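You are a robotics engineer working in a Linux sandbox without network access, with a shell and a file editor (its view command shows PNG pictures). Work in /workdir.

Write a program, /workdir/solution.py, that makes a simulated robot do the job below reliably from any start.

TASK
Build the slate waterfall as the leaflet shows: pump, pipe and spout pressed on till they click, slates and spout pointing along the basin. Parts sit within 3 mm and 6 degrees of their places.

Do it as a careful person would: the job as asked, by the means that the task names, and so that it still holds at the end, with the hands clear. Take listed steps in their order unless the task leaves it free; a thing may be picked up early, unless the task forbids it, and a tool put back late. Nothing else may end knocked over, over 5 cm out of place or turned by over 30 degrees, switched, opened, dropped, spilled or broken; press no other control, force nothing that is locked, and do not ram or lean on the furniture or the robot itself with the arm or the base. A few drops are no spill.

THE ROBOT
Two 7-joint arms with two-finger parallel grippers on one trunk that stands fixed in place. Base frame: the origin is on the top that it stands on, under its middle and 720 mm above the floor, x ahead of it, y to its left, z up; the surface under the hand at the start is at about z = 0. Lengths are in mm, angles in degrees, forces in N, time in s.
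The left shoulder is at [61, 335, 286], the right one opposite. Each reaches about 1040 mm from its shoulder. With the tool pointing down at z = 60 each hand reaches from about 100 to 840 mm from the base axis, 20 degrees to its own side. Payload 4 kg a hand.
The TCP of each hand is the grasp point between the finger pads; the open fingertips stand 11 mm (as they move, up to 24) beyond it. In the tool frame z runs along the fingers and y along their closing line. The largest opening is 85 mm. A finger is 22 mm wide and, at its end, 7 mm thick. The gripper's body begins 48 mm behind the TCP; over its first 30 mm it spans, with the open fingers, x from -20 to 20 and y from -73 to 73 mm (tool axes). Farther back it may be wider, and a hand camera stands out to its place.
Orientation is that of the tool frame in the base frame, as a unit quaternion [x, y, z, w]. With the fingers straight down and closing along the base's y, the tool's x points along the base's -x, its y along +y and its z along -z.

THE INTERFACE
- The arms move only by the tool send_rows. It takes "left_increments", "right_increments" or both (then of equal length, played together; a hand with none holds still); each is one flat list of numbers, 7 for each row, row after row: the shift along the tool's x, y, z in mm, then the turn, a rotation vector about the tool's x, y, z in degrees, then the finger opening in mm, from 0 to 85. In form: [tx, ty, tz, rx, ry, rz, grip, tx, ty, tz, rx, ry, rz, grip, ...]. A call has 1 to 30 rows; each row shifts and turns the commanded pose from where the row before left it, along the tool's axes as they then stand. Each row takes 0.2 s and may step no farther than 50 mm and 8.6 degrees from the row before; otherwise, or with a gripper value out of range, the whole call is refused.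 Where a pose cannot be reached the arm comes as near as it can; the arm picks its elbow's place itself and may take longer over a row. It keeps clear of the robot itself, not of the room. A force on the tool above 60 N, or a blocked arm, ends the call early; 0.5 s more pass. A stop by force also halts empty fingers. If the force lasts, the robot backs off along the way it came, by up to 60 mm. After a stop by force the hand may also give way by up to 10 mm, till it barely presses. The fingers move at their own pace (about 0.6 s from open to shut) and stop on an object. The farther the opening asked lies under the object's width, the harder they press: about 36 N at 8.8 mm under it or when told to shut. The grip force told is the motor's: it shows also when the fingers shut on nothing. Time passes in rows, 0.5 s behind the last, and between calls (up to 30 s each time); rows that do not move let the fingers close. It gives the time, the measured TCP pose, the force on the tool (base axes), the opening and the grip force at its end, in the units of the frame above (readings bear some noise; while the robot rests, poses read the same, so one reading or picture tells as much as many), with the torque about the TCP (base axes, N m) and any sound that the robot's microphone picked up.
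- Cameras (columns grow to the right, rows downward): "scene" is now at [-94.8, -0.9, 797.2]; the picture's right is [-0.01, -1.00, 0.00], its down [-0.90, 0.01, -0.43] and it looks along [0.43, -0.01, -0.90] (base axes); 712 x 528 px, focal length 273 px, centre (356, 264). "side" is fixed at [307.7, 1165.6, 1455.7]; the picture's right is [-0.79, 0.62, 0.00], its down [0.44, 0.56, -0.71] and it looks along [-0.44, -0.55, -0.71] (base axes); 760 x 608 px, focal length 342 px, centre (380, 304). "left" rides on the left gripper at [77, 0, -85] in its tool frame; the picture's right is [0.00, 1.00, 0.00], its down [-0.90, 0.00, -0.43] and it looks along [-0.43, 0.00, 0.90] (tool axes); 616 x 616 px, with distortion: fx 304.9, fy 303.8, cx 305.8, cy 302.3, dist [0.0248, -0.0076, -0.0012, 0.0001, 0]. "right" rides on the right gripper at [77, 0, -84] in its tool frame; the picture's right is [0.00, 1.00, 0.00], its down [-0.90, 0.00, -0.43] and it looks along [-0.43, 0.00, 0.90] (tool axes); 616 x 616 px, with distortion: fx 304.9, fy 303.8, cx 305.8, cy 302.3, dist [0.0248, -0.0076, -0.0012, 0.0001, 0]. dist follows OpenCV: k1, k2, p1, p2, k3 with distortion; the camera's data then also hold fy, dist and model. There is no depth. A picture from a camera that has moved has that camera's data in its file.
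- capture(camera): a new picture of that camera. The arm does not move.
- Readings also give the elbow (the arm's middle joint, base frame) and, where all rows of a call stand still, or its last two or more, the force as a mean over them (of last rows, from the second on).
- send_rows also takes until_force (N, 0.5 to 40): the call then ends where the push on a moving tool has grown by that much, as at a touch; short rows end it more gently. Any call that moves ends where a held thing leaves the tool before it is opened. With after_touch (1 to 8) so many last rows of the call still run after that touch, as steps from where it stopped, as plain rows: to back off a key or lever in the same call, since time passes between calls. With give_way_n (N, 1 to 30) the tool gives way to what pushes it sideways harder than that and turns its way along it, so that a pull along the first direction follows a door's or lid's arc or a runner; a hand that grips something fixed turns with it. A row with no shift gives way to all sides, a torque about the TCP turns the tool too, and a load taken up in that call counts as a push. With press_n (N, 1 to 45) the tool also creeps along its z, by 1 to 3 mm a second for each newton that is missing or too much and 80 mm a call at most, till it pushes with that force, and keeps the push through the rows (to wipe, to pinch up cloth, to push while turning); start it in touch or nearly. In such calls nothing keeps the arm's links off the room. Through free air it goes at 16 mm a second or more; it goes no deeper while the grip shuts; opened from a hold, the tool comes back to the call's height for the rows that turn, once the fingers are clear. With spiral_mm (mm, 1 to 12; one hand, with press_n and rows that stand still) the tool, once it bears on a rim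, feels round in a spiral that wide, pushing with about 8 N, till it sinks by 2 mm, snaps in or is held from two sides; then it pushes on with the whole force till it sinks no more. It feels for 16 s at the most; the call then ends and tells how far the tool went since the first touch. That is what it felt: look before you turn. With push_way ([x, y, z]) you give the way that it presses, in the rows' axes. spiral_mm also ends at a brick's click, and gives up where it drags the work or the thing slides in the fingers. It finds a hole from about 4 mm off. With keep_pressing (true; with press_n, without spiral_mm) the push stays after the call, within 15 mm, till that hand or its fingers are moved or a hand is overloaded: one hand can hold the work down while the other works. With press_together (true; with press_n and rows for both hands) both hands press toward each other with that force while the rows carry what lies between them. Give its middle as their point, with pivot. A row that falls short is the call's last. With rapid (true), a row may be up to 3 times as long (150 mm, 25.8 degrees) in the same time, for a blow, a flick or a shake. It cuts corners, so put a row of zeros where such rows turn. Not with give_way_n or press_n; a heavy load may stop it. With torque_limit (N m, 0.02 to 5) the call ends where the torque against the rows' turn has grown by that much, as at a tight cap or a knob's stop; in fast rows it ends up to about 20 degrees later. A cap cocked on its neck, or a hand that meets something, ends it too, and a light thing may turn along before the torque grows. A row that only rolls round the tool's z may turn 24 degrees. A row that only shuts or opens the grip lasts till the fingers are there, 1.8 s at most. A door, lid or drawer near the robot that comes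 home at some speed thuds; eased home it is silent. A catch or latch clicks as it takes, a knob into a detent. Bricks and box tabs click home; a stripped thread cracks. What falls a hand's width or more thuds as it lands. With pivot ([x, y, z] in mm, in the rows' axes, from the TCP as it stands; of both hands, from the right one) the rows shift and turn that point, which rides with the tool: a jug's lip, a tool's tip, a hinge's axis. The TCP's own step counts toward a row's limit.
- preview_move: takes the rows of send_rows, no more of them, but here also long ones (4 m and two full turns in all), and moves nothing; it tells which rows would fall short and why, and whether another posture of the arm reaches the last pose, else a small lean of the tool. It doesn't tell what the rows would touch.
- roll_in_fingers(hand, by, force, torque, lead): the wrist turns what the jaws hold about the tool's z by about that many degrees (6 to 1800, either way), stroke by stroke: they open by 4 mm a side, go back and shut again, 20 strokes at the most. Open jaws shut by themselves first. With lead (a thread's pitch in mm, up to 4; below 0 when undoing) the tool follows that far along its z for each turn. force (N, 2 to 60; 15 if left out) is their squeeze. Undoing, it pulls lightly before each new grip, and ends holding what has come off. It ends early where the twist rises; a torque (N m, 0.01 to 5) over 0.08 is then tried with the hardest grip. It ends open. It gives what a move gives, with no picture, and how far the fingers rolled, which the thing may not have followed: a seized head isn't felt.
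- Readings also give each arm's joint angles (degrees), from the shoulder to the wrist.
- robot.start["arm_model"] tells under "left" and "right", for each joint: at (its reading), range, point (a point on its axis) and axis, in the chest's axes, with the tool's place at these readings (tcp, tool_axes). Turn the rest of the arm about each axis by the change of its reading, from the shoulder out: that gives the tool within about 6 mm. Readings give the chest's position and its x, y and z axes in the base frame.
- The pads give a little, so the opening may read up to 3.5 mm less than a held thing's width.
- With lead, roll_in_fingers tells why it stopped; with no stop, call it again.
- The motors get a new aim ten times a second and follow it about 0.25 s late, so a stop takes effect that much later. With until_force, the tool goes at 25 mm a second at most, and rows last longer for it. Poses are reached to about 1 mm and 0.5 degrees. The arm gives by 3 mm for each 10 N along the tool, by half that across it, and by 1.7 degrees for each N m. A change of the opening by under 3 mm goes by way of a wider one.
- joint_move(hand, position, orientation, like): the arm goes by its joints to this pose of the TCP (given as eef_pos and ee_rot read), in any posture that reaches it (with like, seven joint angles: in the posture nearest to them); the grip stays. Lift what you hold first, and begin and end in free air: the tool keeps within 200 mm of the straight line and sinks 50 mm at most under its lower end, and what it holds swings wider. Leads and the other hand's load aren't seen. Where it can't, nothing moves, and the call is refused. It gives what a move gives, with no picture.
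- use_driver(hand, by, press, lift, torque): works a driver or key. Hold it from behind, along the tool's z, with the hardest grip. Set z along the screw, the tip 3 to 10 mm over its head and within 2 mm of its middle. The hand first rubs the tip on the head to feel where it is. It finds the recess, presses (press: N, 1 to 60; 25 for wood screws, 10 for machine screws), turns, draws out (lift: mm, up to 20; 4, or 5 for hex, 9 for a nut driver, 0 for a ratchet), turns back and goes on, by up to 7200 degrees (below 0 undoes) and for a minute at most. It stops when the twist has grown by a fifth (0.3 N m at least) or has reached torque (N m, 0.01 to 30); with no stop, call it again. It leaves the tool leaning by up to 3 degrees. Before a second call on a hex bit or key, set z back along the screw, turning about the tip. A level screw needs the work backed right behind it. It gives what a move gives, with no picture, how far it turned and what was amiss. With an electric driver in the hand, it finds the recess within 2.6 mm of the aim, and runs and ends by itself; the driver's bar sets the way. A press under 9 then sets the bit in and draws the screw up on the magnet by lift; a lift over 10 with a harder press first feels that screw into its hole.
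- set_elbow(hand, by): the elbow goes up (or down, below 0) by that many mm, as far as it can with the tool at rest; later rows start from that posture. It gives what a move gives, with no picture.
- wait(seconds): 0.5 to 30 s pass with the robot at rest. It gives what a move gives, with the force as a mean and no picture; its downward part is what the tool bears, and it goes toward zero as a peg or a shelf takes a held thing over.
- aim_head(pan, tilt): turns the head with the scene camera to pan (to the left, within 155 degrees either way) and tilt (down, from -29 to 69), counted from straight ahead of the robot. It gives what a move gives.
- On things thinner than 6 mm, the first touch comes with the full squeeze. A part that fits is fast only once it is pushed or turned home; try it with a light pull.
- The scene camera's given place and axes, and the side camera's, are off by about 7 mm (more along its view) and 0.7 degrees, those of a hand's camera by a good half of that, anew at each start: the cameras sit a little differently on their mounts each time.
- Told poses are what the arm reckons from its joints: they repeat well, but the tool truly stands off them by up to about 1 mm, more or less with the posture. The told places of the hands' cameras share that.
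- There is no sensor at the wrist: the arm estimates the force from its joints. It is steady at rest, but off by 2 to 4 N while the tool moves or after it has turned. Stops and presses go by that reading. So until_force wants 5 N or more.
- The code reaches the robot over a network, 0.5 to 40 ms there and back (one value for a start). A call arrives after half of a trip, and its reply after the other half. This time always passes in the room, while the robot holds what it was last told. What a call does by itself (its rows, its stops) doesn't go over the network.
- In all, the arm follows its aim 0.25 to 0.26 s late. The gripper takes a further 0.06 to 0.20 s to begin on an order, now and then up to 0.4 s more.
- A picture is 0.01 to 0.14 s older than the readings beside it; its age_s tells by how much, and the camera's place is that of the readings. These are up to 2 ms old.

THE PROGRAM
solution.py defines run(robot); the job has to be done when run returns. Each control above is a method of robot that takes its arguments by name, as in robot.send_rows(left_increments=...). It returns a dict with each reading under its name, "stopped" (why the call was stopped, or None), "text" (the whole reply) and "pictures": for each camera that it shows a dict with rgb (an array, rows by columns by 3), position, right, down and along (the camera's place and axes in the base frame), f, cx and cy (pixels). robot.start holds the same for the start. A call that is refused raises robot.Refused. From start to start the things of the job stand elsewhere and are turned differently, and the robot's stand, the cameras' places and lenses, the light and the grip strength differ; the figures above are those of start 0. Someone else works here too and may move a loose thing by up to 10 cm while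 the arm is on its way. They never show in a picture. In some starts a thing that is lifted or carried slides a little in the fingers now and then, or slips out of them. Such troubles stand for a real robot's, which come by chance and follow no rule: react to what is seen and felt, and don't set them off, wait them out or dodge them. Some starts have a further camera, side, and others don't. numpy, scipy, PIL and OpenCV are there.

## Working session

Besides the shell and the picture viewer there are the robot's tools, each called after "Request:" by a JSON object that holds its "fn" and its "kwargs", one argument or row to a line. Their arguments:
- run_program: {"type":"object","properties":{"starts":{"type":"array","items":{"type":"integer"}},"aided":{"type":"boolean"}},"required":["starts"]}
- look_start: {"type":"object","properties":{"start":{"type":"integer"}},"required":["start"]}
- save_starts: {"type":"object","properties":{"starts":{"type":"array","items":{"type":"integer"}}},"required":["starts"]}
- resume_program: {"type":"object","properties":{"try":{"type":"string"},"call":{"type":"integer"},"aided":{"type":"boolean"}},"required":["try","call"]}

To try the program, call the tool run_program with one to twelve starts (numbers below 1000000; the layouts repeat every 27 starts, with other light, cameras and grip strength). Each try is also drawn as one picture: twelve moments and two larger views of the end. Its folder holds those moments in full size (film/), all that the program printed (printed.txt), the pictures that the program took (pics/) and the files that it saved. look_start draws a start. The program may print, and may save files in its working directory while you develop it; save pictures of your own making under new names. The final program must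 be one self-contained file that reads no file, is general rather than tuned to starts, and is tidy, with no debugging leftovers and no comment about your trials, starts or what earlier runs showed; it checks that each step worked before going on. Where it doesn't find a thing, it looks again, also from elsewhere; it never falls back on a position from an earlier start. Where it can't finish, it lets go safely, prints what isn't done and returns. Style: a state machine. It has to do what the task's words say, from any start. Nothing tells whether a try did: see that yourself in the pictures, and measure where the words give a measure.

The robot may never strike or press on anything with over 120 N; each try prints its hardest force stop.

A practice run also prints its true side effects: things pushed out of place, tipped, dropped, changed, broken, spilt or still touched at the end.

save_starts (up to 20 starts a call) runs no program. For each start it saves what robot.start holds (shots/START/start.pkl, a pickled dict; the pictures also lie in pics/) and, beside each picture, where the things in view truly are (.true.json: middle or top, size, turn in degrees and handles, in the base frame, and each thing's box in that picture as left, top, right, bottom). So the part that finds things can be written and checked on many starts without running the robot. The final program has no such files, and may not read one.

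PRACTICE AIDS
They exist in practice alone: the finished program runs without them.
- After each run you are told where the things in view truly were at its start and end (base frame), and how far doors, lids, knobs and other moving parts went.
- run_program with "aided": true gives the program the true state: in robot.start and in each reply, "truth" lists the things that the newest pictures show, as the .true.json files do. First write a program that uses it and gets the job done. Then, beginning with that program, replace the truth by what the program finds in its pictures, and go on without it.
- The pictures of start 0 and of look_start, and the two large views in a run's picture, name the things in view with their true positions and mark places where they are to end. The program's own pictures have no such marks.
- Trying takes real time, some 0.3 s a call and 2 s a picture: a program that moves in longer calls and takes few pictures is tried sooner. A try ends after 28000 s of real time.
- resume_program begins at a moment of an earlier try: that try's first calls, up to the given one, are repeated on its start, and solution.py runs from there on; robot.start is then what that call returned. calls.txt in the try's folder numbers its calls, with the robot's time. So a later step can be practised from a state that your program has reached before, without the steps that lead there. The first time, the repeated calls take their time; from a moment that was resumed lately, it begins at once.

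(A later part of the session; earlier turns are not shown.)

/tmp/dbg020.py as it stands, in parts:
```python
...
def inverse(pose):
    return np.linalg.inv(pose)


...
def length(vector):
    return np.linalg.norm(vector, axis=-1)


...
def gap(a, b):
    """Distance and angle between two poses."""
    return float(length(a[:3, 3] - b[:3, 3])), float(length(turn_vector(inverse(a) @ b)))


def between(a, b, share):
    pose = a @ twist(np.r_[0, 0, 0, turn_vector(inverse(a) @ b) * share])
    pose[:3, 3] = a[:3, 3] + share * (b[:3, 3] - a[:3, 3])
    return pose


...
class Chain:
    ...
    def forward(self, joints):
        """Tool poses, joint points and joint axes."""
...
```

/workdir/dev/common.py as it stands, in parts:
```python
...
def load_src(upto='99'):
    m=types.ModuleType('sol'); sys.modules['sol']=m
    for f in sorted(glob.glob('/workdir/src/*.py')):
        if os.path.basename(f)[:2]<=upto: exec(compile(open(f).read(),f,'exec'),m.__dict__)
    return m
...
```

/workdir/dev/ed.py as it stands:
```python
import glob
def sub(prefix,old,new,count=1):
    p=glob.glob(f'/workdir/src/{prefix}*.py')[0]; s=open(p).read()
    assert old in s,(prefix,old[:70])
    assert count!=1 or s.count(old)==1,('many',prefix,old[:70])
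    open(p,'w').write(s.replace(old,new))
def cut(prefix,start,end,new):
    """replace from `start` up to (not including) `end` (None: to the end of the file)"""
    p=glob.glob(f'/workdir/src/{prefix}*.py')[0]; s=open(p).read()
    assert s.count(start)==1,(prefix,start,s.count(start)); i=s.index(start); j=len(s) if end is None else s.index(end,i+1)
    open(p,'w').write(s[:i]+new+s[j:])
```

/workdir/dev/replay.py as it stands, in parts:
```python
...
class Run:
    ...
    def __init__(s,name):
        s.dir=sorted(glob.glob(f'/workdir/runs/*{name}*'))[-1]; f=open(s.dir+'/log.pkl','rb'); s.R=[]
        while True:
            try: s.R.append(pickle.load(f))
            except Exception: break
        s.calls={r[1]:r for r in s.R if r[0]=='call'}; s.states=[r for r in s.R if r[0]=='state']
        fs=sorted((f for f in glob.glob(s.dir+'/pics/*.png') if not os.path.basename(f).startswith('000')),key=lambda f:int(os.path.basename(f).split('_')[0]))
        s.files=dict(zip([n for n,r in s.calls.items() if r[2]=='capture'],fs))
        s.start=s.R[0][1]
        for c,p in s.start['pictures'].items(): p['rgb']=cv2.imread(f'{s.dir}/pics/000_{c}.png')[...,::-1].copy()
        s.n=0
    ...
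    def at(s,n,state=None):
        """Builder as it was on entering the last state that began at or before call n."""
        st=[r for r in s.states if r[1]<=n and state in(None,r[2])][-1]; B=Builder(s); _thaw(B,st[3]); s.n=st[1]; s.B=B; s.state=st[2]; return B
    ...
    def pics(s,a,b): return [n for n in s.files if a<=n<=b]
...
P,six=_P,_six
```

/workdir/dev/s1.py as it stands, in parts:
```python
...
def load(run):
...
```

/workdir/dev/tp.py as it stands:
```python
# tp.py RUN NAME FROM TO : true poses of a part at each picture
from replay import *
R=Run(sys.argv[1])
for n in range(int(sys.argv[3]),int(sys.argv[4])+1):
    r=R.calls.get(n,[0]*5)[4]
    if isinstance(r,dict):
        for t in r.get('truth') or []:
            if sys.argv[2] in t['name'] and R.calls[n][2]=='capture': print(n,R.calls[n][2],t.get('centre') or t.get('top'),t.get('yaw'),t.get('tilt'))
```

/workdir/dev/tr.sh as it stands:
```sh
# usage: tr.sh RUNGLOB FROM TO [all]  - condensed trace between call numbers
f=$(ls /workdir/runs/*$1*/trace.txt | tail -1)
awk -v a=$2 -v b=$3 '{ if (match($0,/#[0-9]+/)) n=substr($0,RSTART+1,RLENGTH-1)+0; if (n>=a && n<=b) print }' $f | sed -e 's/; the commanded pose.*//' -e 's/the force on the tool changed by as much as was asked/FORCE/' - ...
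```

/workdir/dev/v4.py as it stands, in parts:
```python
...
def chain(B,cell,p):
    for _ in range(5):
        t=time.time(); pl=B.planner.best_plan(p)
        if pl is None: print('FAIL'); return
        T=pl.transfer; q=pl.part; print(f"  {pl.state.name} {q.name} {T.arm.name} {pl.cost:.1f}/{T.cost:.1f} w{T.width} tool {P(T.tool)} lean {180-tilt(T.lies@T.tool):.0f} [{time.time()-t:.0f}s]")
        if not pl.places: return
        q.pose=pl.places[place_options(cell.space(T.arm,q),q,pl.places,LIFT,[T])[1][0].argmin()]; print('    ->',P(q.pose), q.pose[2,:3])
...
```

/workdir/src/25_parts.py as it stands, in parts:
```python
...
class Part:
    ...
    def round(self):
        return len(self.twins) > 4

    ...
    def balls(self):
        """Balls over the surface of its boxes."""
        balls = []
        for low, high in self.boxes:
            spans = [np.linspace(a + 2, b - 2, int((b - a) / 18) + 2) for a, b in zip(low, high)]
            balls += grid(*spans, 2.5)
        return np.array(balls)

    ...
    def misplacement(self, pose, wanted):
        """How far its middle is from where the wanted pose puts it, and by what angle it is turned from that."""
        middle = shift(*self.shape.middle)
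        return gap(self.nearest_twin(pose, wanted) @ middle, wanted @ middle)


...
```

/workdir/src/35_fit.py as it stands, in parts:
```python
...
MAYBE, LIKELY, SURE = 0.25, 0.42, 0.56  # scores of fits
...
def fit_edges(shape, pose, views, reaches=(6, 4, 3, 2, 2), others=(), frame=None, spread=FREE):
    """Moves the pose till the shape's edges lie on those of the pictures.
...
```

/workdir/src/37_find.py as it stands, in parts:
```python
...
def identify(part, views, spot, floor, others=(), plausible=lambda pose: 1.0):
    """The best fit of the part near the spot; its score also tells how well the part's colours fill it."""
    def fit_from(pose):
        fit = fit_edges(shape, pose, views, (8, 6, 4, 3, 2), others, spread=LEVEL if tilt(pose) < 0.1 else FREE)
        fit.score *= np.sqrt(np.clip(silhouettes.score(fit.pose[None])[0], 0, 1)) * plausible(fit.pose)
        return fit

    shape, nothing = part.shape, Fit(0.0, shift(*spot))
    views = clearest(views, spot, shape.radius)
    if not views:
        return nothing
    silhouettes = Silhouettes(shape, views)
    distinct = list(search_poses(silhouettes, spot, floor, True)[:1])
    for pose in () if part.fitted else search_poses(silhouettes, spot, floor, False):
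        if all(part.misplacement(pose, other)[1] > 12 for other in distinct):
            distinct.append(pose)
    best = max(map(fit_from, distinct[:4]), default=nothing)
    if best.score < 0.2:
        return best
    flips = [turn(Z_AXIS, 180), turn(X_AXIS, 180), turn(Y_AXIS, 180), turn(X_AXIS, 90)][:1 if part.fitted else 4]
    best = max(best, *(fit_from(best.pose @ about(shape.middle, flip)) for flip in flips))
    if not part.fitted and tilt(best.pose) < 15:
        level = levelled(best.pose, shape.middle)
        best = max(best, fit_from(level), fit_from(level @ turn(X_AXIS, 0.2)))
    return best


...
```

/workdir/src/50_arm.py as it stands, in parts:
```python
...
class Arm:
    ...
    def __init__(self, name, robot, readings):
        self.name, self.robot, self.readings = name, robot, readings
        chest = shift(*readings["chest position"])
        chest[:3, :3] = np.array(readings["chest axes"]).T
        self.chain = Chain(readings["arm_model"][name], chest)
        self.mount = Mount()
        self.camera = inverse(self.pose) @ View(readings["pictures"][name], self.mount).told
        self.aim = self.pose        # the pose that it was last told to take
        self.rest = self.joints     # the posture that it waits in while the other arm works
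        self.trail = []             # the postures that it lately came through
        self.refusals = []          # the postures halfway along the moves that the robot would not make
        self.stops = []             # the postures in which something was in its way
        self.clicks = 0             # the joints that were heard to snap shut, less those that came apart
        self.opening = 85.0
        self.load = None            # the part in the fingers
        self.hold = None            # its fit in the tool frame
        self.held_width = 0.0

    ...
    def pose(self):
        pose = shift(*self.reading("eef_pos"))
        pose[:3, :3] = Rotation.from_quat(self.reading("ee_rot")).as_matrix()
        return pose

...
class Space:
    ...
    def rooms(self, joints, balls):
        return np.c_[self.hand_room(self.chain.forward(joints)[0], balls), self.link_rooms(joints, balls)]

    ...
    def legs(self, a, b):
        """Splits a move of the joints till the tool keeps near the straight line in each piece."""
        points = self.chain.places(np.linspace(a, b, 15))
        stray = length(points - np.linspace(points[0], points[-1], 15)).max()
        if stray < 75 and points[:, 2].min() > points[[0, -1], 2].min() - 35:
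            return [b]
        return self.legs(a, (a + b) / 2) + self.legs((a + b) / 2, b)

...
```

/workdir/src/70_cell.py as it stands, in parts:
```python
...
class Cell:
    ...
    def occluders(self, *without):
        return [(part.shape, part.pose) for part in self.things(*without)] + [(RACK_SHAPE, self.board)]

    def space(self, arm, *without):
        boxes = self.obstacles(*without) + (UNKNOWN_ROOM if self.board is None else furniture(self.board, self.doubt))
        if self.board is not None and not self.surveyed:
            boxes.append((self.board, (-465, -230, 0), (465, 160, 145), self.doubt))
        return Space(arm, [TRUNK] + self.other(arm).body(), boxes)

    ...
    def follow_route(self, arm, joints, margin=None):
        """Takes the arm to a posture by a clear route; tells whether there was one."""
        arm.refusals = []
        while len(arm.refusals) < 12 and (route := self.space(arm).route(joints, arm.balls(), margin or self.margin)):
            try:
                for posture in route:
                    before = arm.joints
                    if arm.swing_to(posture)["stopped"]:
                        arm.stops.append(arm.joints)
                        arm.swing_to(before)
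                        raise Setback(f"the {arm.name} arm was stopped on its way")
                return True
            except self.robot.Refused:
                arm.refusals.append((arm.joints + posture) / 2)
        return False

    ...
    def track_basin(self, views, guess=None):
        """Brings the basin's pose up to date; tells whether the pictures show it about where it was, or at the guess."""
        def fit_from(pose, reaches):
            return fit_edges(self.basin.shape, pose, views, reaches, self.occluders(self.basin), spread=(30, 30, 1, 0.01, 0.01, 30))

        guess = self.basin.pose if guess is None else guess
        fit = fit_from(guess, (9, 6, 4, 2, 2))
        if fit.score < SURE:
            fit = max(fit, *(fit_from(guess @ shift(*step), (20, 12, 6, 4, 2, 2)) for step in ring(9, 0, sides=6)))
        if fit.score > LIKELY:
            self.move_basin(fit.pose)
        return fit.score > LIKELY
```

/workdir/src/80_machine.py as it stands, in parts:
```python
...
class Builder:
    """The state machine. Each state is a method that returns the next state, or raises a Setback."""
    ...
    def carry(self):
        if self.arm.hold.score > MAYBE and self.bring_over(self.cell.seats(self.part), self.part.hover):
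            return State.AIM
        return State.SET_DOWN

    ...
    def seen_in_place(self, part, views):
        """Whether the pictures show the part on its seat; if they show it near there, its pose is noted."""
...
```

```bash
cd /workdir/dev; python3 - <<'E'
s=open('replay.py').read()
s=s.replace("p['rgb']=cv2.imread(f'{s.dir}/pics/000_{c}.png')[...,::-1].copy()","p['rgb']=cv2.imread(f'{s.dir}/pics/000_{c}.png')[...,::-1].copy() if os.path.exists(f'{s.dir}/pics/000_{c}.png') else np.zeros((616,616,3),np.uint8)")
open('replay.py','w').write(s)
E
cat > v5.py <<'E'
from replay import *
R=Run('027_start120'); B=R.at(27,'SET_DOWN'); c=B.cell; arm=B.arm; sp=c.space(arm); print(P(c.board))
for n in (21,24,26,28,29,31,34,37,49):
    r=R.calls[n]; j=np.array(r[4]['right_joint angles']); t,pts,ax=arm.chain.forward(j)
    print(n,j,r[3].get('like') and np.array(r[3]['like']).round(),r[4]['right_elbow'],'board',carry(inverse(c.board),pts[0,3]).round(),sp.rooms([j],arm.balls()).round())
j=np.array(R.calls[28][4]['right_joint angles']); t,pts,ax=arm.chain.forward(j); print(carry(inverse(c.board),pts[0]).round()); print(pts[0].round()); print(R.calls[28][4]['text'][:400])
E
python3 v5.py; ls ../runs/027_start120/film | head -30
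```

```text
00_0s.png
01_36s.png
02_67s.png
03_115s.png
04_148s.png
05_186s.png
06_249s.png
07_312s.png
08_389s.png
09_487s.png
10_602s.png
11_737s.pngTraceback (most recent call last):
  File "/workdir/dev/v5.py", line 2, in <module>
    R=Run('027_start120'); B=R.at(27,'SET_DOWN'); c=B.cell; arm=B.arm; sp=c.space(arm); print(P(c.board))
                             ~~~~^^^^^^^^^^^^^^^
  File "/workdir/dev/replay.py", line 24, in at
    st=[r for r in s.states if r[1]<=n and state in(None,r[2])][-1]; B=Builder(s); _thaw(B,st[3]); s.n=st[1]; s.B=B; s.state=st[2]; return B
                                                                       ~~~~~~~^^^
  File "/workdir/src/80_machine.py", line 14, in __init__
    self.cell = Cell(robot)
                ~~~~^^^^^^^
  File "/workdir/src/70_cell.py", line 17, in __init__
    self.arms = [Arm(name, robot, self.readings) for name in HANDS]
                 ~~~^^^^^^^^^^^^^^^^^^^^^^^^^^^^
  File "/workdir/src/50_arm.py", line 16, in __init__
    self.camera = inverse(self.pose) @ View(readings["pictures"][name], self.mount).told
                                            ~~~~~~~~~~~~~~~~~~~~^^^^^^
KeyError: 'left'
```

```bash
cd /workdir/dev; sed -i "s/^R=Run('027_start120');/R=Run('027_start120'); R.start=Run('020_start120').start;/" v5.py; python3 v5.py
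```

```text
[624.5, -346.5, -29.9] yaw 180.0 tilt 0.0
21 [30.8 54.2 -0.1 97.7 48.9 57.8 33.1] [31. 54.  0. 97. 49. 58. 34.] [356.0, -160.2, 532.1] board [ 269. -186.  562.] [[27. 40. 40.]]
24 [29.2 57.4  1.8 98.9 52.1 53.2 31.3] None [372.1, -162.0, 512.1] board [ 253. -185.  542.] [[-2. 40. 40.]]
26 [28.3 51.6  0.6 99.9 50.3 56.6 35.2] None [352.9, -177.9, 546.8] board [ 272. -168.  577.] [[40. 40. 40.]]
28 [ -0.9  51.6 -16.3  84.2  25.   65.5  19. ] [  23.   62.    0.   78.   35.   79. -151.] [387.8, -341.1, 548.9] board [236.  -6. 579.] [[37. -9. 40.]]
29 [28.3 51.5  0.6 99.9 50.2 56.6 35.1] [ 28.  52.   1. 100.  50.  57.  35.] [352.2, -178.0, 547.7] board [ 272. -168.  578.] [[40. 40. 40.]]
31 [ -0.9  51.5 -16.3  84.2  25.1  65.7  19.6] [  23.   62.    0.   78.   35.   79. -150.] [388.0, -340.9, 548.9] board [237.  -6. 579.] [[39. -9. 40.]]
34 [ -0.9  51.3 -16.2  84.3  25.   65.6  18.7] [  23.   62.    0.   78.   35.   79. -150.] [387.2, -341.1, 550.1] board [237.  -6. 580.] [[40. -9. 40.]]
37 [ -0.9  51.3 -16.4  84.3  25.1  65.6  19.4] [  23.   62.    0.   78.   35.   79. -150.] [387.0, -341.0, 551.0] board [237.  -6. 580.] [[40. -9. 40.]]
49 [ -0.9  51.3 -16.4  84.   24.5  66.   20.3] [  23.   62.    0.   78.   35.   79. -150.] [386.9, -341.0, 551.1] board [237.  -6. 580.] [[40. -9. 40.]]
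[[565. -16. 188.]
 [565. -11. 316.]
 [400.  -2. 447.]
 [236.  -6. 579.]
 [ 96. -68. 437.]
 [ 24. -96. 365.]
 [ 67. -59. 207.]]
[[  60. -330.  158.]
 [  60. -336.  286.]
 [ 224. -344.  417.]
 [ 388. -341.  549.]
 [ 528. -279.  407.]
 [ 600. -250.  335.]
 [ 558. -288.  177.]]
time: 676.7
left_eef_pos: [284.3, 332.8, 220.0]
left_ee_rot: [1.0, -0.001, 0.001, 0.001]
left_force: [-0.9, 3.7, -2.8]
left_wrist_torque: [-0.32, -0.18, -0.41]
left_width: 85.1
left_finger_force: 0.0
left_joint angles: [4.1, -5.2, 4.9, 129.1, 0.4, 56.0, 0.7]
left_elbow: [23.1, 337.7, 705.0]
right_eef_pos: [522.1, -320.3, 43.1]
right_ee_rot: [0.91, 0.376, -0.162, 0.058]
right_force: [-0.3, -1.4, -0
```

View /workdir/runs/027_start120/film/11_737s.png

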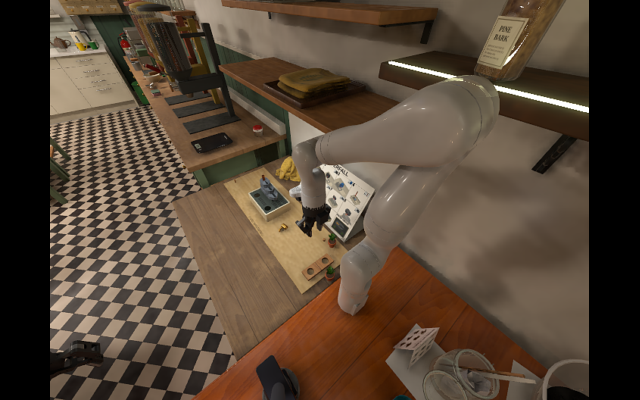

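```bash
cd /workdir/dev; cat > v6.py <<'E'
import glob,pickle,numpy as np
np.set_printoptions(suppress=True,linewidth=200)
rows=[]
for f in sorted(glob.glob('/workdir/runs/*/log.pkl')):
    h=open(f,'rb'); rd={}
    while True:
        try: r=pickle.load(h)
        except Exception: break
        if r[0]!='call': continue
        if r[2]=='joint_move' and r[3]['hand']+'_joint angles' in rd and 'like' in r[3]:
            k=r[3]['hand']+'_joint angles'; ok=isinstance(r[4],dict)
            rows.append((f.split('/')[-2],r[1],r[3]['hand'],np.array(rd[k]),np.array(r[3]['like']),np.array(r[4][k]) if ok else None,r[4]['stopped'] if ok else str(r[4]),r[4]['time']-rd['time'] if ok else 0))
        if isinstance(r[4],dict): rd.update(r[4])
pickle.dump(rows,open('/tmp/jm.pkl','wb'))
done=[r for r in rows if r[5] is not None]; print(len(rows),len(done))
e=np.array([abs(r[5]-r[4]).max() for r in done if not r[6]]); print(np.histogram(e,[0,1,3,6,10,15,30,400]))
for r in done:
    if (not r[6] and abs(r[5]-r[4]).max()>15) or (r[6] and 'held' not in r[6] and '027' not in r[0]): print(r[0],r[1],r[2][0],r[3].round(),r[4].round(),r[5].round(),(r[6] or '')[15:60])
d=np.array([abs(r[4]-r[3])[6] for r in rows]); ref=np.array([r[5] is None for r in rows])
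for a,b in zip([0,45,90,135,170,180,200,250],[45,90,135,170,180,200,250,400]): m=(d>=a)&(d<b); print(a,b,m.sum(),ref[m].sum())
E
python3 v6.py | tail -50; python3 -c "
import pickle;s=pickle.load(open('/workdir/shots/0/start.pkl','rb'));print([j['range'] for j in s['arm_model']['right']['joints']] if 'joints' in s['arm_model']['right'] else s['arm_model']['right'].keys())"
```

```text
025_start708 149 r [ -38.    2.    2.  117.    6.   70. -143.] [  -0.    1.    0.  116.   -0.   63. -135.] [ -17.    1.  -17.  116.    0.   63. -135.] 
025_start708 167 r [-73.  -4.   2. 126.   0.  58. -82.] [-114.   -1.   -0.  107.   -0.   74.   -1.] [-96.  -2.  18. 108.   1.  74.  -2.] 
025_start708 246 r [-50.  11.   2. 111.  -2.  69.  42.] [-114.   -1.   -0.  107.   -0.   74.   -1.] [-98.  -2.  16. 108.   0.  74.  -1.] 
025_start708 279 l [-36.  -2.   3. 117.   7.  70. -54.] [-115.   -1.   -0.  107.    0.   74.   -0.] [-92.  -2.  23. 108.   1.  74.  -1.] 
025_start708 315 r [-38.  -3.   7. 117.   0.  66.   0.] [-114.   -1.   -0.  107.   -0.   74.   -1.] [-94.  -2.  20. 108.   1.  74.  -2.] 
025_start708 352 l [-42.  -4.  -1. 118.   7.  71. -52.] [-115.   -1.   -0.  107.    0.   74.   -0.] [-96.  -1.  19. 107.   0.  74.  -0.] 
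025_start708 395 r [-61.   6.   3. 120.  -4.  62. -20.] [-114.   -1.   -0.  107.   -0.   74.   -1.] [-94.  -2.  20. 108.   1.  74.  -1.] 
025_start708 407 l [-31.  -4.   2. 118.  -0.  66. -13.] [-115.   -1.   -0.  107.    0.   74.   -0.] [-91.  -2.  23. 108.   0.  74.  -1.] 
025_start708 457 l [-61.  -3.   9. 117.   0.  66.  11.] [-115.   -1.   -0.  107.    0.   74.   -0.] [-94.  -2.  20. 108.   0.  74.  -1.] 
025_start708 504 r [ -2.  -3.   8. 135.  19.  58.  69.] [-114.   -1.   -0.  107.   -0.   74.   -1.] [-92.  -2.  22. 108.   1.  74.  -1.] 
025_start708 524 l [-43.  -4.  15. 121.  -4.  70. -14.] [-115.   -1.   -0.  107.    0.   74.   -0.] [-95.  -2.  19. 108.   1.  74.  -1.] 
025_start709 34 r [-85.  -0.  -4. 113. -14.  67.   6.] [-43.   1.   5. 120. -29.  60.  11.] [-66.   1. -19. 119. -28.  60.  10.] 
025_start709 53 r [-51.  -5.   4. 110.   0.  75. -48.] [-114.   -1.   -0.  107.    0.   74.   -1.] [-93.  -2.  21. 108.   1.  74.  -1.] 
025_start709 61 l [-32.  -3.   9. 114.   0.  68.   5.] [-115.   -1.   -0.  107.    0.   74.   -0.] [-93.  -2.  21. 108.   0.  74.  -1.] 
025_start709 91 l [-44.  -4.  16. 125.  11.  77. -25.] [-115.   -1.   -0.  107.    0.   74.   -0.] [-94.  -2.  20. 108.   1.  74.  -1.] 
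025_start709 300 r [-68.   8.   6. 119.  -4.  64.  64.] [-114.   -1.   -0.  107.    0.   74.   -1.] [-96.  -2.  18. 108.   0.  74.  -1.] 
025_start709 428 r [-49.   8.   7. 121.  -6.  68.  32.] [-114.   -1.   -0.  107.    0.   74.   -1.] [-94.  -2.  20. 108.   1.  74.  -1.] 
025_start709 457 l [-35.  -7.   3. 118.   9.  62.  20.] [-115.   -1.   -0.  107.    0.   74.   -0.] [-98.  -2.  16. 108.   0.  74.  -1.] 
025_start709 514 r [-38.  -4.   7. 110.   0.  74.  -4.] [-114.   -1.   -0.  107.    0.   74.   -1.] [-98.  -2.  16. 108.   0.  74.  -1.] 
025_start709 553 l [-20.  -9.   3. 118.  12.  68. -18.] [-115.   -1.   -0.  107.    0.   74.   -0.] [-93.  -2.  21. 108.   0.  74.  -1.] 
025_start713 48 r [-52.  -8.   3. 114.   0.  73. -24.] [-115.   -1.   -0.  107.   -0.   74.   -0.] [-97.  -2.  17. 108.   0.  74.  -0.] 
025_start713 57 l [ 26.  -2.  -4. 126.   5.  72.  73.] [-45.  -1.  -3. 117.   2.  73.  36.] [-27.  -2.  14. 117.   3.  73.  36.] 
025_start713 58 l [-27.  -2.  14. 117.   3.  73.  36.] [-115.   -1.   -0.  107.   -0.   74.   -0.] [-97.  -2.  18. 108.   1.  74.  -1.] 
025_start713 90 r [-30.  -4.   3. 118.   0.  66.  12.] [-115.   -1.   -0.  107.   -0.   74.   -0.] [-96.  -2.  19. 108.   0.  74.  -1.] 
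025_start713 115 l [-57.  -3.   1. 117.  -0.  66.   0.] [-115.   -1.   -0.  107.   -0.   74.   -0.] [-98.  -2.  17. 108.   0.  74.  -0.] 
025_start713 301 l [-37.  -4.   8. 117.   0.  66. -28.] [-115.   -1.   -0.  107.   -0.   74.   -0.] [-95.  -2.  20. 108.   0.  74.  -1.] 
025_start713 344 l [-42.  -7.  -2. 120.   7.  72. -35.] [-115.   -1.   -0.  107.   -0.   74.   -0.] [-97.  -2.  17. 107.   1.  74.  -1.] 
025_start715 49 r [-61.  -4.   5. 110.   0.  74.  53.] [-114.   -1.   -0.  107.    0.   74.   -1.] [-92.  -2.  22. 108.   0.  74.  -1.] 
025_start715 310 r [-100.   -2.   15.  108.    0.   74.   -1.] [-57.   1.   9. 124. -17.  56.  11.] [-72.   2.  -6. 124. -16.  56.  10.] 
025_start716 100 r [-40.  -3.   5. 117.   0.  66.  12.] [-115.   -1.   -0.  107.    0.   74.   -0.] [-97.  -2.  18. 108.   0.  74.  -1.] 
025_start716 109 l [ 26.   4.  -2. 132.  -9.  60. -84.] [-45.   1.  -2. 120.  -4.  67. -43.] [-25.   0.  18. 120.  -4.  67. -42.] 
025_start716 251 l [-40.  -3.   5. 117.   0.  66. -40.] [-115.   -1.   -0.  107.   -0.   74.   -0.] [-94.  -2.  20. 108.   1.  74.  -1.] 
025_start716 322 l [  58.    2.   -0.  122.   26.   46. -164.] [  15.    2.   -0.  118.   19.   53. -123.] [  33.    1.   18.  119.   19.   53. -123.] 
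025_start716 323 l [  33.    1.   18.  119.   19.   53. -123.] [-29.   1.  -0. 115.  13.  60. -82.] [  9.  -0.  38. 116.  13.  60. -82.] 
025_start716 324 l [  9.  -0.  38. 116.  13.  60. -82.] [-115.   -1.   -0.  107.   -0.   74.   -0.] [-99.  -2.  16. 108.   1.  74.  -1.] 
025_start717 12 r [-50.  -4.   8. 118.   1.  65.  -0.] [-114.   -1.   -0.  107.   -0.   74.   -0.] [-98.  -2.  17. 108.   0.  74.  -1.] 
025_start717 29 l [-62.  -4.   4. 114.   0.  70.   8.] [-114.   -1.   -0.  107.   -0.   74.   -1.] [-94.  -2.  20. 108.   0.  74.  -1.] 
025_start717 49 r [-60.  -6.   2. 115.   0.  71.   5.] [-114.   -1.   -0.  107.   -0.   74.   -0.] [-98.  -2.  16. 108.   0.  74.  -1.] 
025_start717 71 r [-71.  -5.   4. 126.   0.  58.  69.] [-114.   -1.   -0.  107.   -0.   74.   -0.] [-97.  -2.  18. 107.   0.  74.  -1.] 
025_start717 131 r [-38.  -3.   7. 117.   0.  66.  18.] [-114.   -1.   -0.  107.   -0.   74.   -0.] [-96.  -2.  18. 108.   0.  74.  -1.] 
025_start717 132 l [-101.   -2.   13.  108.    0.   74.   -1.] [-30.   0.  -1. 117.   3.  79.  66.] [-54.   1. -25. 117.   3.  80.  66.] 
025_start717 173 r [-38.  -3.   7. 117.   0.  66.  -3.] [-114.   -1.   -0.  107.   -0.   74.   -0.] [-93.  -2.  21. 108.   0.  74.  -1.] 
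0 45 8638 14
45 90 1882 13
90 135 369 0
135 170 107 2
170 180 10 1
180 200 16 0
200 250 6 0
250 400 3 0
dict_keys(['at', 'range', 'point', 'axis', 'slides', 'tcp', 'tool_axes'])
```

```bash
cd /workdir/dev; cat > v7.py <<'E'
import pickle,numpy as np
np.set_printoptions(suppress=True,linewidth=200)
rows=pickle.load(open('/tmp/jm.pkl','rb')); done=[r for r in rows if r[5] is not None]
def dev(r):
    d=r[5]-r[4]; return max(abs(d[[1,3,4,5,6]]).max(),abs(d[0]*np.sin(np.radians(r[4][1]))))
e=np.array([dev(r) for r in done if not r[6]]); print(np.histogram(e,[0,1,3,6,10,15,30,400]))
for r in done:
    if (not r[6] and dev(r)>12) or (r[6] and 'held' not in r[6] and '027' not in r[0]): print(r[0],r[1],r[2][0],r[3].round().astype(int),r[4].round().astype(int),r[5].round().astype(int),(r[6] or '')[20:50])
print([ (int(abs(r[4]-r[3])[6]),round(r[7],1)) for r in done if abs(r[4]-r[3])[6]>165])
s=pickle.load(open('/workdir/shots/0/start.pkl','rb'));print(s['arm_model']['right']['range'])
E
python3 v7.py | tail -40
```

```text
(array([9083, 1804,   77,    1,    1,    0,    0]), array([  0,   1,   3,   6,  10,  15,  30, 400]))
008_start25 18 l [ 46  20   0 103   6  67 131] [ 26   6   0 106   0  67 109] [ 30  10  -1 106   2  67 114]  the arm was blocked; the comm
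016_start100 116 r [-28  -4  -1 126   0  58  30] [ 47  36   0 104 -50  26 -95] [  1  16  -1 109  -4  63 -23] : the arm was blocked; the com
016_start103 5 r [ -82  -21  -45  121  -15   75 -137] [ -1  -6   0 130   0  56   1] [-39 -14 -21 126  -7  65 -64] : the arm was blocked; the com
016_start103 9 r [-39 -14 -21 126  -7  65 -64] [ -1  -6   0 130   0  56   1] [-34 -13 -18 126  -6  64 -54] : the arm was blocked (forearm
016_start103 13 r [-34 -13 -18 126  -6  64 -54] [ -1  -6   0 130   0  56   1] [-33 -13 -17 126  -6  63 -49] : the arm was blocked (forearm
016_start103 17 r [-33 -13 -17 126  -6  63 -49] [ -1  -6   0 130   0  56   1] [-31 -13 -17 127  -6  62 -44] : the arm was blocked; the com
016_start103 338 r [ -3  21  -8 109 -35  21 -80] [ 37  55   0 112  46  63  12] [-21  32 -26 110 -42  29 -44] : the arm was blocked (upper a
016_start107 459 r [  31   15  -24  104 -104   -6   44] [ 39  26 -41 114 -74  -1  25] [ 40  26 -40 114 -86  -1  37] 
018_start118 7 l [-48  29 -61 115  31  55 150] [-31  14 -51 109  15  70 109] [-44  25 -58 114  27  59 138]  the arm was blocked; the comm
[(192, 10.4), (172, 9.6), (165, 9.1), (272, 14.6), (205, 10.9), (253, 13.3), (179, 10.1), (203, 11.1), (165, 9.1), (165, 9.2), (218, 11.7), (189, 10.2), (165, 9.1), (172, 9.4), (167, 9.4), (167, 9.5), (253, 13.3), (166, 9.4), (191, 10.3), (171, 9.3), (173, 9.4), (170, 9.1), (168, 9.1), (192, 10.4), (233, 12.5), (170, 9.2), (167, 9.1), (175, 9.5), (184, 9.8), (192, 10.4), (166, 9.3), (166, 9.3), (232, 13.1), (173, 9.3), (197, 10.7), (233, 12.4), (185, 4.1), (185, 4.1), (185, 4.2), (185, 4.1), (185, 4.2), (185, 3.9), (186, 4.1), (186, 4.3), (186, 3.5)]
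[[-175.0, 175.0], [-126.0, 126.0], [-175.0, 175.0], [2.0, 145.0], [-175.0, 175.0], [-117.0, 117.0], [-175.0, 175.0]]
```

```bash
cd /workdir/dev; sed -n 31,75p tail.py | cut -c1-220; head -5 ../runs/027_start120/calls.txt; grep -n "joint_move" ../runs/027_start120/calls.txt | tail -22 | head -6 | cut -c1-250
```

```text
class _Proxy:
    def __init__(s,robot):
        s._r=robot; s.start=robot.start; s.Refused=robot.Refused; s.n=0; s.pics=0; s.log=open('log.pkl','wb'); s.trace=open('trace.txt','w'); s.t=0
        s.put(('start',s.strip(robot.start)))
    def strip(s,r): return dict(r,pictures={c:{k:v for k,v in p.items() if k!='rgb'} for c,p in (r.get('pictures') or {}).items()})
    def put(s,x): _pickle.dump(x,s.log); s.log.flush()
    def say(s,*a): _bi.print(*a,file=s.trace,flush=True)
    def __getattr__(s,name):
        def call(**k):
            s.n+=1
            try: r=getattr(s._r,name)(**k)
            except s.Refused as e:
                s.put(('call',s.n,name,k,str(e))); s.say(f'    #{s.n} {name} REFUSED {e}'); raise
            s.put(('call',s.n,name,k,s.strip(r))); s.t=r.get('time',s.t)
            h=k.get('hand') or ('left' if 'left_increments' in k else 'right')
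            if name=='capture': s.pics+=1; s.say(f"    #{s.n} pic {s.pics} {k['camera']}")
            elif name!='aim_head':
                heard=[l for l in r['text'].splitlines() if l.startswith('heard')]
                s.say(f"    #{s.n} {name[:5]} {h[0]} {({x:y for x,y in k.items() if x in('until_force','press_n','spiral_mm','give_way_n')}) or ''} -> {r[h+'_eef_pos']} F{r[h+'_force']} w{r[h+'_width']} {r['stopped'] or 
            return r
        return call
def _instrument(say):
    def after(owner,name,text):
        old=getattr(owner,name) if owner else globals()[name]
        def new(*a,**k):
            r=old(*a,**k); say('      '+text(r,*a,**k)); return r
        setattr(owner,name,new) if owner else globals().__setitem__(name,new)
    after(None,'fit_held',lambda r,shape,hold,*a,**k:f'held {r.score:.2f} moved {_six(r.pose@inverse(hold.pose))}')
    after(Cell,'sighting',lambda r,c,part,*a,**k:f'sighting {part.name} {r.score:.2f} {_P(r.pose)}')
    after(Cell,'track_basin',lambda r,c,*a,**k:f'basin {r} {_P(c.basin.pose)}')
    after(Builder,'seen_in_place',lambda r,b,part,*a,**k:f'in place {part.name} {r} {_six(inverse(b.cell.basin.pose@part.seat)@part.nearest_twin(part.pose,b.cell.basin.pose@part.seat))}')
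    after(Builder,'height_left',lambda r,*a,**k:f'left {r:.1f}')
    after(Builder,'aim',lambda r,b:f'goal-seat {_six(inverse(b.cell.basin.pose@b.part.seat)@b.part.nearest_twin(b.goal,b.cell.basin.pose@b.part.seat))}')
    after(Builder,'plan',lambda r,b:f'plan {b.part.name} {b.transfer.arm.name} aside {len(b.aside)} cost {b.transfer.cost:.1f} w {b.transfer.width} open {b.transfer.opening} tool {_P(b.transfer.tool)}' if b.transfer else
def run(robot):
    p=_Proxy(robot); t0=_time.time()
    globals()['print']=lambda *a,**k:(_bi.print(f'#{p.n}',*a,**k),p.say('!!',*a))
    _instrument(p.say)
    first=None
    if _RESUME:
        start,first,blob=_pickle.loads(_RESUME)
        for pic in start['pictures'].values(): pic['rgb']=np.zeros((616,616,3),np.uint8)
        p.start=start
    B=Builder(p)
    if _RESUME: _thaw(B,blob); B.cell.readings.update({k:v for k,v in robot.start.items() if k!='arm_model'})
1 2.3 s send_rows
2 3.2 s send_rows
3 4.0 s set_elbow
4 4.8 s send_rows
5 6.5 s send_rows
336:336 625.6 s joint_move
338:338 629.8 s joint_move
341:341 666.6 s joint_move
348:348 676.7 s joint_move
349:349 678.9 s joint_move
351:351 683.0 s joint_move
```

```bash
cd /workdir/dev; cat > v7.py <<'E'
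from common import *
S=load_src(); from sol import *
np.set_printoptions(suppress=True,linewidth=200)
rows=pickle.load(open('/tmp/jm.pkl','rb'))
# only legs that directly follow another leg (no computing time in between)
seq=[b for a,b in zip(rows,rows[1:]) if a[0]==b[0] and a[1]+1==b[1] and a[2]==b[2] and a[5] is not None and b[5] is not None and not b[6]]
d=np.array([abs(r[5]-r[3]) for r in seq]); t=np.array([r[7] for r in seq]); m=d.max(axis=1); print(len(seq))
for a,b in zip([0,20,40,60,90,130],[20,40,60,90,130,400]): k=(m>=a)&(m<b); print(a,k.sum(),np.percentile(t[k]-m[k]/20,[0,5,50,95,99,100]).round(1))
st=pickle.load(open('/workdir/shots/12/start.pkl','rb')); B=Builder(types.SimpleNamespace(start=st)); arms={a.name:a for a in B.cell.arms}
def feat(r):
    ch=arms[r[2]].chain; J=np.linspace(r[3],r[4],21); T=ch.forward(J)[0]; p=T[:,:3,3]; lean=np.degrees(np.arccos(-T[:,2,2]))
    ang=[gap(t,between(T[0],T[-1],s))[1] for t,s in zip(T,np.linspace(0,1,21))]
    return length(p-np.linspace(p[0],p[-1],21)).max(), p[[0,-1],2].min()-p[:,2].min(), lean.max()-lean[[0,-1]].max(), max(ang), length(p[0]-p[-1]), abs(r[4]-r[3]).max()
F=np.array([feat(r) for r in rows]); ok=np.array([r[5] is not None and not r[6] for r in rows]); print(np.percentile(F[ok],[50,90,99,99.9,100],axis=0).round())
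for r,f in zip(rows,F):
    if (r[0],r[1]) in (('016_start103',338),('027_start120',28)) or (r[5] is None and r[0]>'016'): print(r[0],r[1],r[3].round().astype(int),r[4].round().astype(int),f.round(),r[6][:30])
E
python3 v7.py | tail -50
```

```text
4011
0 388 [0.5 0.6 0.7 0.9 1.5 1.7]
20 1253 [0.2 0.4 0.7 0.9 1.4 1.9]
40 1159 [0.1 0.3 0.6 1.1 1.3 2.2]
60 1049 [-0.1  0.1  0.5  0.8  1.1  2.9]
90 128 [-0.1  0.1  0.7  0.9  1.5  1.7]
130 34 [-0.5 -0.3 -0.   0.7  0.8  0.8]
[[ 22.   0.   0.   1. 165.  46.]
 [ 64.   3.   0.   6. 351.  83.]
 [123.  17.   1. 179. 484. 149.]
 [149.  30.   7. 180. 597. 193.]
 [150.  32.  11. 180. 650. 273.]]
016_start103 338 [ -3  21  -8 109 -35  21 -80] [ 37  55   0 112  46  63  12] [140.  16.   0. 180. 309.  92.] stopped (right hand): the arm 
016_start107 448 [  50   26   -4  116 -119  -45   22] [ 55  26  -2 104 -62  13  -3] [ 85.   0.   2.  11. 359.  58.] it found no way there; nothing
016_start107 450 [  47   26    2  128 -102  -35    7] [ 35  11   1 127 -51  12   4] [ 50.   0.   0.   6. 163.  51.] it found no way there; nothing
016_start107 451 [  47   26    2  128 -102  -35    7] [ 69  18  26  94 -31  42 -34] [134.   0.   7.  21. 367.  77.] it found no way there; nothing
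016_start107 453 [  50    6   -7  124 -129  -52   33] [ 57  13  -1 111 -76   0   2] [ 69.   0.   0.   9. 359.  53.] it found no way there; nothing
016_start107 455 [  51    0  -12  118 -120  -32   39] [ 48  16   0 102 -33  45  -8] [143.   0.  11.  22. 163.  88.] it found no way there; nothing
016_start107 456 [  51    0  -12  118 -120  -32   39] [ 50   7  -6 113 -60  13  24] [ 60.   0.   7.   8. 166.  60.] it found no way there; nothing
016_start107 458 [  31   15  -24  104 -104   -6   44] [ 52  23  -2  97 -32  44  -7] [ 84.   0.   2.  14. 227.  72.] it found no way there; nothing
016_start107 460 [ 40  26 -40 114 -86  -1  37] [ 54  36   0  90  -5  63 -21] [107.   0.   2.  20. 260.  81.] it found no way there; nothing
016_start107 461 [ 40  26 -40 114 -86  -1  37] [ 43   9 -19 106 -50  36   1] [ 32.   0.   5.   6. 127.  37.] it found no way there; nothing
016_start107 462 [ 40  26 -40 114 -86  -1  37] [ -2  -5   0 127   0  58   8] [130.   4.   0.  19. 590.  86.] it found no way there; nothing
016_start107 463 [ 40  26 -40 114 -86  -1  37] [ -5  11 -20 120 -43  29  23] [ 73.   0.   1.   6. 461.  45.] it found no way there; nothing
020_start120 417 [ 33  31  34 120 -78  -2  19] [  18   23    1  127 -111  -41   48] [ 23.   0.   1.   4. 132.  40.] it found no way there; nothing
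020_start120 560 [  14   32    6  140 -125  -31   17] [ 18  31   4 133 -64  -2 -43] [ 47.   0.   0.   8. 243.  61.] it found no way there; nothing
020_start120 563 [  13   12   -1  133 -100  -28   -3] [ 15  22  -1 124 -54  -2 -49] [ 31.   0.   1.   5. 187.  47.] it found no way there; nothing
026_start708 15 [-71  29 -79 132  44  24 -14] [-46  37 -40 127  92 -17 -15] [ 41.   0.   0.   5. 119.  47.] it found no way there; nothing
026_start708 37 [  66   54    4  105   34   79 -154] [ 37  39   0 106  13  64  15] [ 18.   4.   0.  20.  21. 169.] it found no way there; nothing
026_start708 57 [ 24  25  -1 127   7  38  18] [  56   34    0   76   -4   61 -155] [ 60.   0.   0.  11. 417. 173.] it found no way there; nothing
027_start120 28 [ 28  52   1 100  50  57  35] [  23   62    0   78   35   79 -151] [  8.   0.   0. 179.  18. 186.] stopped (right hand): the arm 
```

```bash
cd /workdir/dev; python3 - <<'E'
from ed import *
cut('50','        """Splits a move of the joints','        return self.legs(a, (a + b) / 2)','''        """Splits a move of the joints till in each piece the tool keeps near the straight line and turns the short way."""
        tools = self.chain.forward(np.linspace(a, b, 15))[0]
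        points, turned = tools[:, :3, 3], sum(gap(*pair)[1] for pair in itertools.pairwise(tools))
        stray = length(points - np.linspace(points[0], points[-1], 15)).max()
        if stray < 75 and turned < 120 and points[:, 2].min() > points[[0, -1], 2].min() - 35:
            return [b]
''')
sub('70','arm.stops.append(arm.joints)','arm.stops += [arm.joints, (before + posture) / 2]')
sub('50','# the postures in which something was in its way','# the postures on the moves in which something was in its way')
sub('70','''        return fit.score > LIKELY

''','''        return fit.score > LIKELY

    def align_on_basin(self, views):
        """Takes out of each picture's place the small error of the posture that it was taken in."""
        basin = self.basin
        for view in views:
            fit = fit_edges(basin.shape, basin.pose, [view], (5, 3, 2, 2), self.occluders(basin), spread=(1.5, 1.5, 1, 0.1, 0.1, 0.3))
            if fit.score > SURE:
                view.told = basin.pose @ inverse(fit.pose) @ view.told

''')
sub('37','''    best = max(map(fit_from, distinct[:4]), default=nothing)
''','''    unmoved = [part.pose] if part.pose is not None and length(part.middle - spot) < shape.radius else []
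    best = max(map(fit_from, distinct[:4] + unmoved), default=nothing)
''')
E
cat > v8.py <<'E'
from replay import *
for name in sys.argv[1:]:
    R=Run(name); D=[]; o=''
    for k,st in enumerate(R.states[:-1]):
        if st[2] not in('VERIFY','REVIEW'): continue
        B=R.at(st[1],st[2]); c=B.cell; ns=R.pics(st[1]+1,R.states[k+1][1])
        if not ns: continue
        vs=[R.view(n) for n in ns]
        if not c.track_basin(vs): continue
        parts=[B.part] if st[2]=='VERIFY' else c.kit[3:]; res=[]
        for al in (0,1):
            if al: c.align_on_basin(vs)
            res.append([(B.seen_in_place(p,vs),*p.misplacement(p.pose,c.basin.pose@p.seat)) for p in parts])
        for p,a,b in zip(parts,*res):
            if a[0] and b[0]: D.append((a[1],b[1],a[2],b[2]))
            if not(a[0] and b[0]) or b[1]>1.7 or b[2]>2: o+=f' [{st[2][0]}{st[1]} {p.name[:5]} {a[1]:.1f} {a[2]:.1f}>{b[1]:.1f} {b[2]:.1f}]'
    print(name,np.sqrt(np.mean(np.square(D),axis=0)),np.max(D,axis=0),o,flush=True)
E
cat par.sh; bash par.sh v8.py $(ls ../runs | grep 025_)
```

```text
export OMP_NUM_THREADS=1 OPENBLAS_NUM_THREADS=1; f=$1; shift; printf '%s\n' "$@" | xargs -P2 -n1 python3 $f
025_start701 [0.69 0.59 0.38 0.25] [1.   0.83 0.52 0.41]  [V350 short 3.0 0.7>1.5 0.2]
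025_start700 [0.85 0.64 0.31 0.31] [1.5  1.01 0.51 0.62] 
025_start702 [0.51 0.5  0.3  0.29] [0.73 0.65 0.76 0.61] 
025_start705 [0.58 0.68 0.25 0.52] [1.12 1.15 0.48 1.19] 
025_start707 [0.55 0.6  0.21 0.23] [0.82 0.86 0.4  0.35]  [V364 spout 2.7 10.9>2.8 11.0]
025_start706 [0.97 0.91 0.36 0.31] [1.71 1.6  0.86 0.56] 
025_start708 [0.71 0.65 0.28 0.32] [1.14 1.11 0.38 0.53] 
025_start709 [0.75 0.64 0.34 0.31] [1.52 1.1  0.64 0.54] 
025_start713 [0.64 0.62 0.45 0.45] [0.99 0.9  1.51 1.27] 
025_start715 [0.65 0.58 0.4  0.36] [0.92 0.83 0.89 0.8 ] 
025_start716 [0.67 0.63 0.31 0.25] [1.14 1.16 0.53 0.41]  [V354 spout 3.7 15.7>3.7 16.0]
025_start717 [0.82 0.76 1.14 1.14] [1.25 1.16 3.26 3.3 ]  [V427 spout 1.2 3.2>1.2 3.2] [R493 spout 1.0 3.3>1.0 3.3]
```

```bash
cd /workdir/dev; for a in "707 340 366" "716 330 356" "717 400 430"; do set -- $a; echo == $1; bash tr.sh 025_start$1 $2 $3 all | grep -E "plan|held|UF12|sighting|w2[0-4]" | grep -v joint | cut -c1-140;  python3 tp.py 025_start$1 spout $2 $3 | awk '{printf "%s:%s/%s ", $1,$6,$7}'; echo; done
```

```text
== 707
  sighting spout 0.78 [449.1,-319.4,9.6] yaw 20.1 tilt 0.0
  plan spout right aside 0 cost 1.9 w 22 open 40.0 tool [0.9,0.6,32.9] yaw -146.2 tilt 170.0
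#348 s r UF12 -> [449.5,-318.2,43.1] F[0.7,1.0,1.0] w40.3  
#349 s r  -> [449.3,-318.2,43.2] F[-0.4,-0.5,0.6] w22.0  
#350 s r  -> [449.8,-318.3,89.0] F[0.0,-0.4,-0.1] w22.0  
  held 0.81 moved [-0.2,0.1,-0.2,-0.0,0.0,0.0]
  held 0.41 moved [-0.0,0.0,-0.0,0.0,-0.0,-0.0]
#355 s r  -> [392.2,178.2,225.8] F[-0.5,0.6,-1.1] w22.0  
  held 0.31 moved [-0.0,0.0,-0.0,-0.0,-0.0,0.0]
#357 s r  -> [340.7,148.1,225.7] F[-1.6,-0.4,-1.9] w22.0  
  held 0.42 moved [-0.0,0.0,-0.0,0.0,-0.0,-0.0]
#359 s r  -> [366.9,163.1,225.2] F[-0.5,1.4,-0.4] w22.0  
  held 0.42 moved [-0.0,0.0,-0.0,0.0,-0.0,-0.0]
#361 s r  -> [366.8,163.4,210.8] F[-0.8,1.8,-0.3] w22.0  
#362 s r UF12 -> [366.6,164.4,196.4] F[0.0,-0.8,5.8] w22.0  ['heard: snap']
341:20.0/0 343:20.0/0 346:20.0/0 351:32.0/2 354:-79.0/4 356:-79.0/4 358:-79.0/4 360:-79.0/4 366:-80.0/0 
== 716
#339 s l UF12 -> [284.3,-419.4,29.6] F[-0.4,1.0,3.8] w40.1  
#340 s l  -> [285.0,-419.7,30.0] F[-1.2,1.4,5.5] w22.4  
#341 s l  -> [285.2,-419.3,75.5] F[-1.6,-0.2,1.1] w22.4  
  held 0.58 moved [-0.1,-0.2,-0.1,0.0,0.0,0.1]
  held 0.50 moved [-0.0,-0.0,-0.0,0.0,0.0,-0.0]
#345 s l  -> [329.1,157.6,222.6] F[-0.5,2.3,3.2] w22.4  
  held 0.54 moved [-0.0,-0.0,-0.0,0.0,0.0,0.0]
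#347 s l  -> [382.3,196.7,222.4] F[-0.4,-0.4,2.0] w22.4  
  held 0.63 moved [-0.0,-0.0,-0.0,0.0,0.0,0.0]
#349 s l  -> [359.8,157.1,222.5] F[0.3,0.3,1.1] w22.4  
  held 0.52 moved [-0.0,-0.0,-0.0,0.0,0.0,-0.0]
#351 s l  -> [359.9,157.9,208.0] F[-0.1,-0.4,1.8] w22.4  
#352 s l UF12 -> [360.4,157.7,192.9] F[-0.4,0.5,9.1] w22.4  ['heard: snap']
337:139.0/0 342:122.0/1 344:-106.0/0 346:-106.0/0 348:-106.0/0 350:-106.0/0 356:-106.0/0 
== 717
#400 s r UF12 -> [345.1,-219.7,43.2] F[-2.6,-0.3,6.8] w22.4  
  sighting spout 0.79 [338.3,-222.5,9.7] yaw 157.3 tilt 0.0
  plan spout right aside 0 cost 1.2 w 22 open 40.0 tool [-2.3,-0.5,29.3] yaw -168.8 tilt 170.0
#411 s r UF12 -> [340.8,-222.4,39.5] F[0.2,-0.7,0.6] w40.0  
#412 s r  -> [340.7,-222.5,39.4] F[0.7,-0.9,0.2] w22.0  
#413 s r  -> [340.9,-222.5,85.3] F[-0.5,-0.6,-0.6] w22.0  
  held 0.80 moved [0.0,-0.1,-0.2,0.0,0.0,0.1]
  held 0.58 moved [0.0,-0.0,0.0,0.0,0.0,0.0]
#418 s r  -> [379.9,166.8,222.3] F[1.2,0.1,-1.1] w22.0  
  held 0.62 moved [0.0,0.0,0.0,0.0,0.0,0.0]
#420 s r  -> [319.7,167.0,222.1] F[1.7,-0.5,-0.8] w22.0  
  held 0.63 moved [0.0,0.0,0.0,-0.0,0.0,0.0]
#422 s r  -> [365.1,165.5,221.9] F[0.7,0.3,-1.7] w22.0  
  held 0.59 moved [0.0,0.0,0.0,-0.0,0.0,0.0]
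#424 s r  -> [364.3,166.2,207.0] F[0.4,-0.6,-1.8] w22.0  
#425 s r UF12 -> [364.4,166.6,192.6] F[-0.7,-1.2,7.2] w22.0  ['heard: snap']
404:158.0/0 406:158.0/0 409:158.0/0 414:158.0/0 417:-94.0/2 419:-94.0/2 421:-94.0/2 423:-94.0/2 429:-94.0/0 
```

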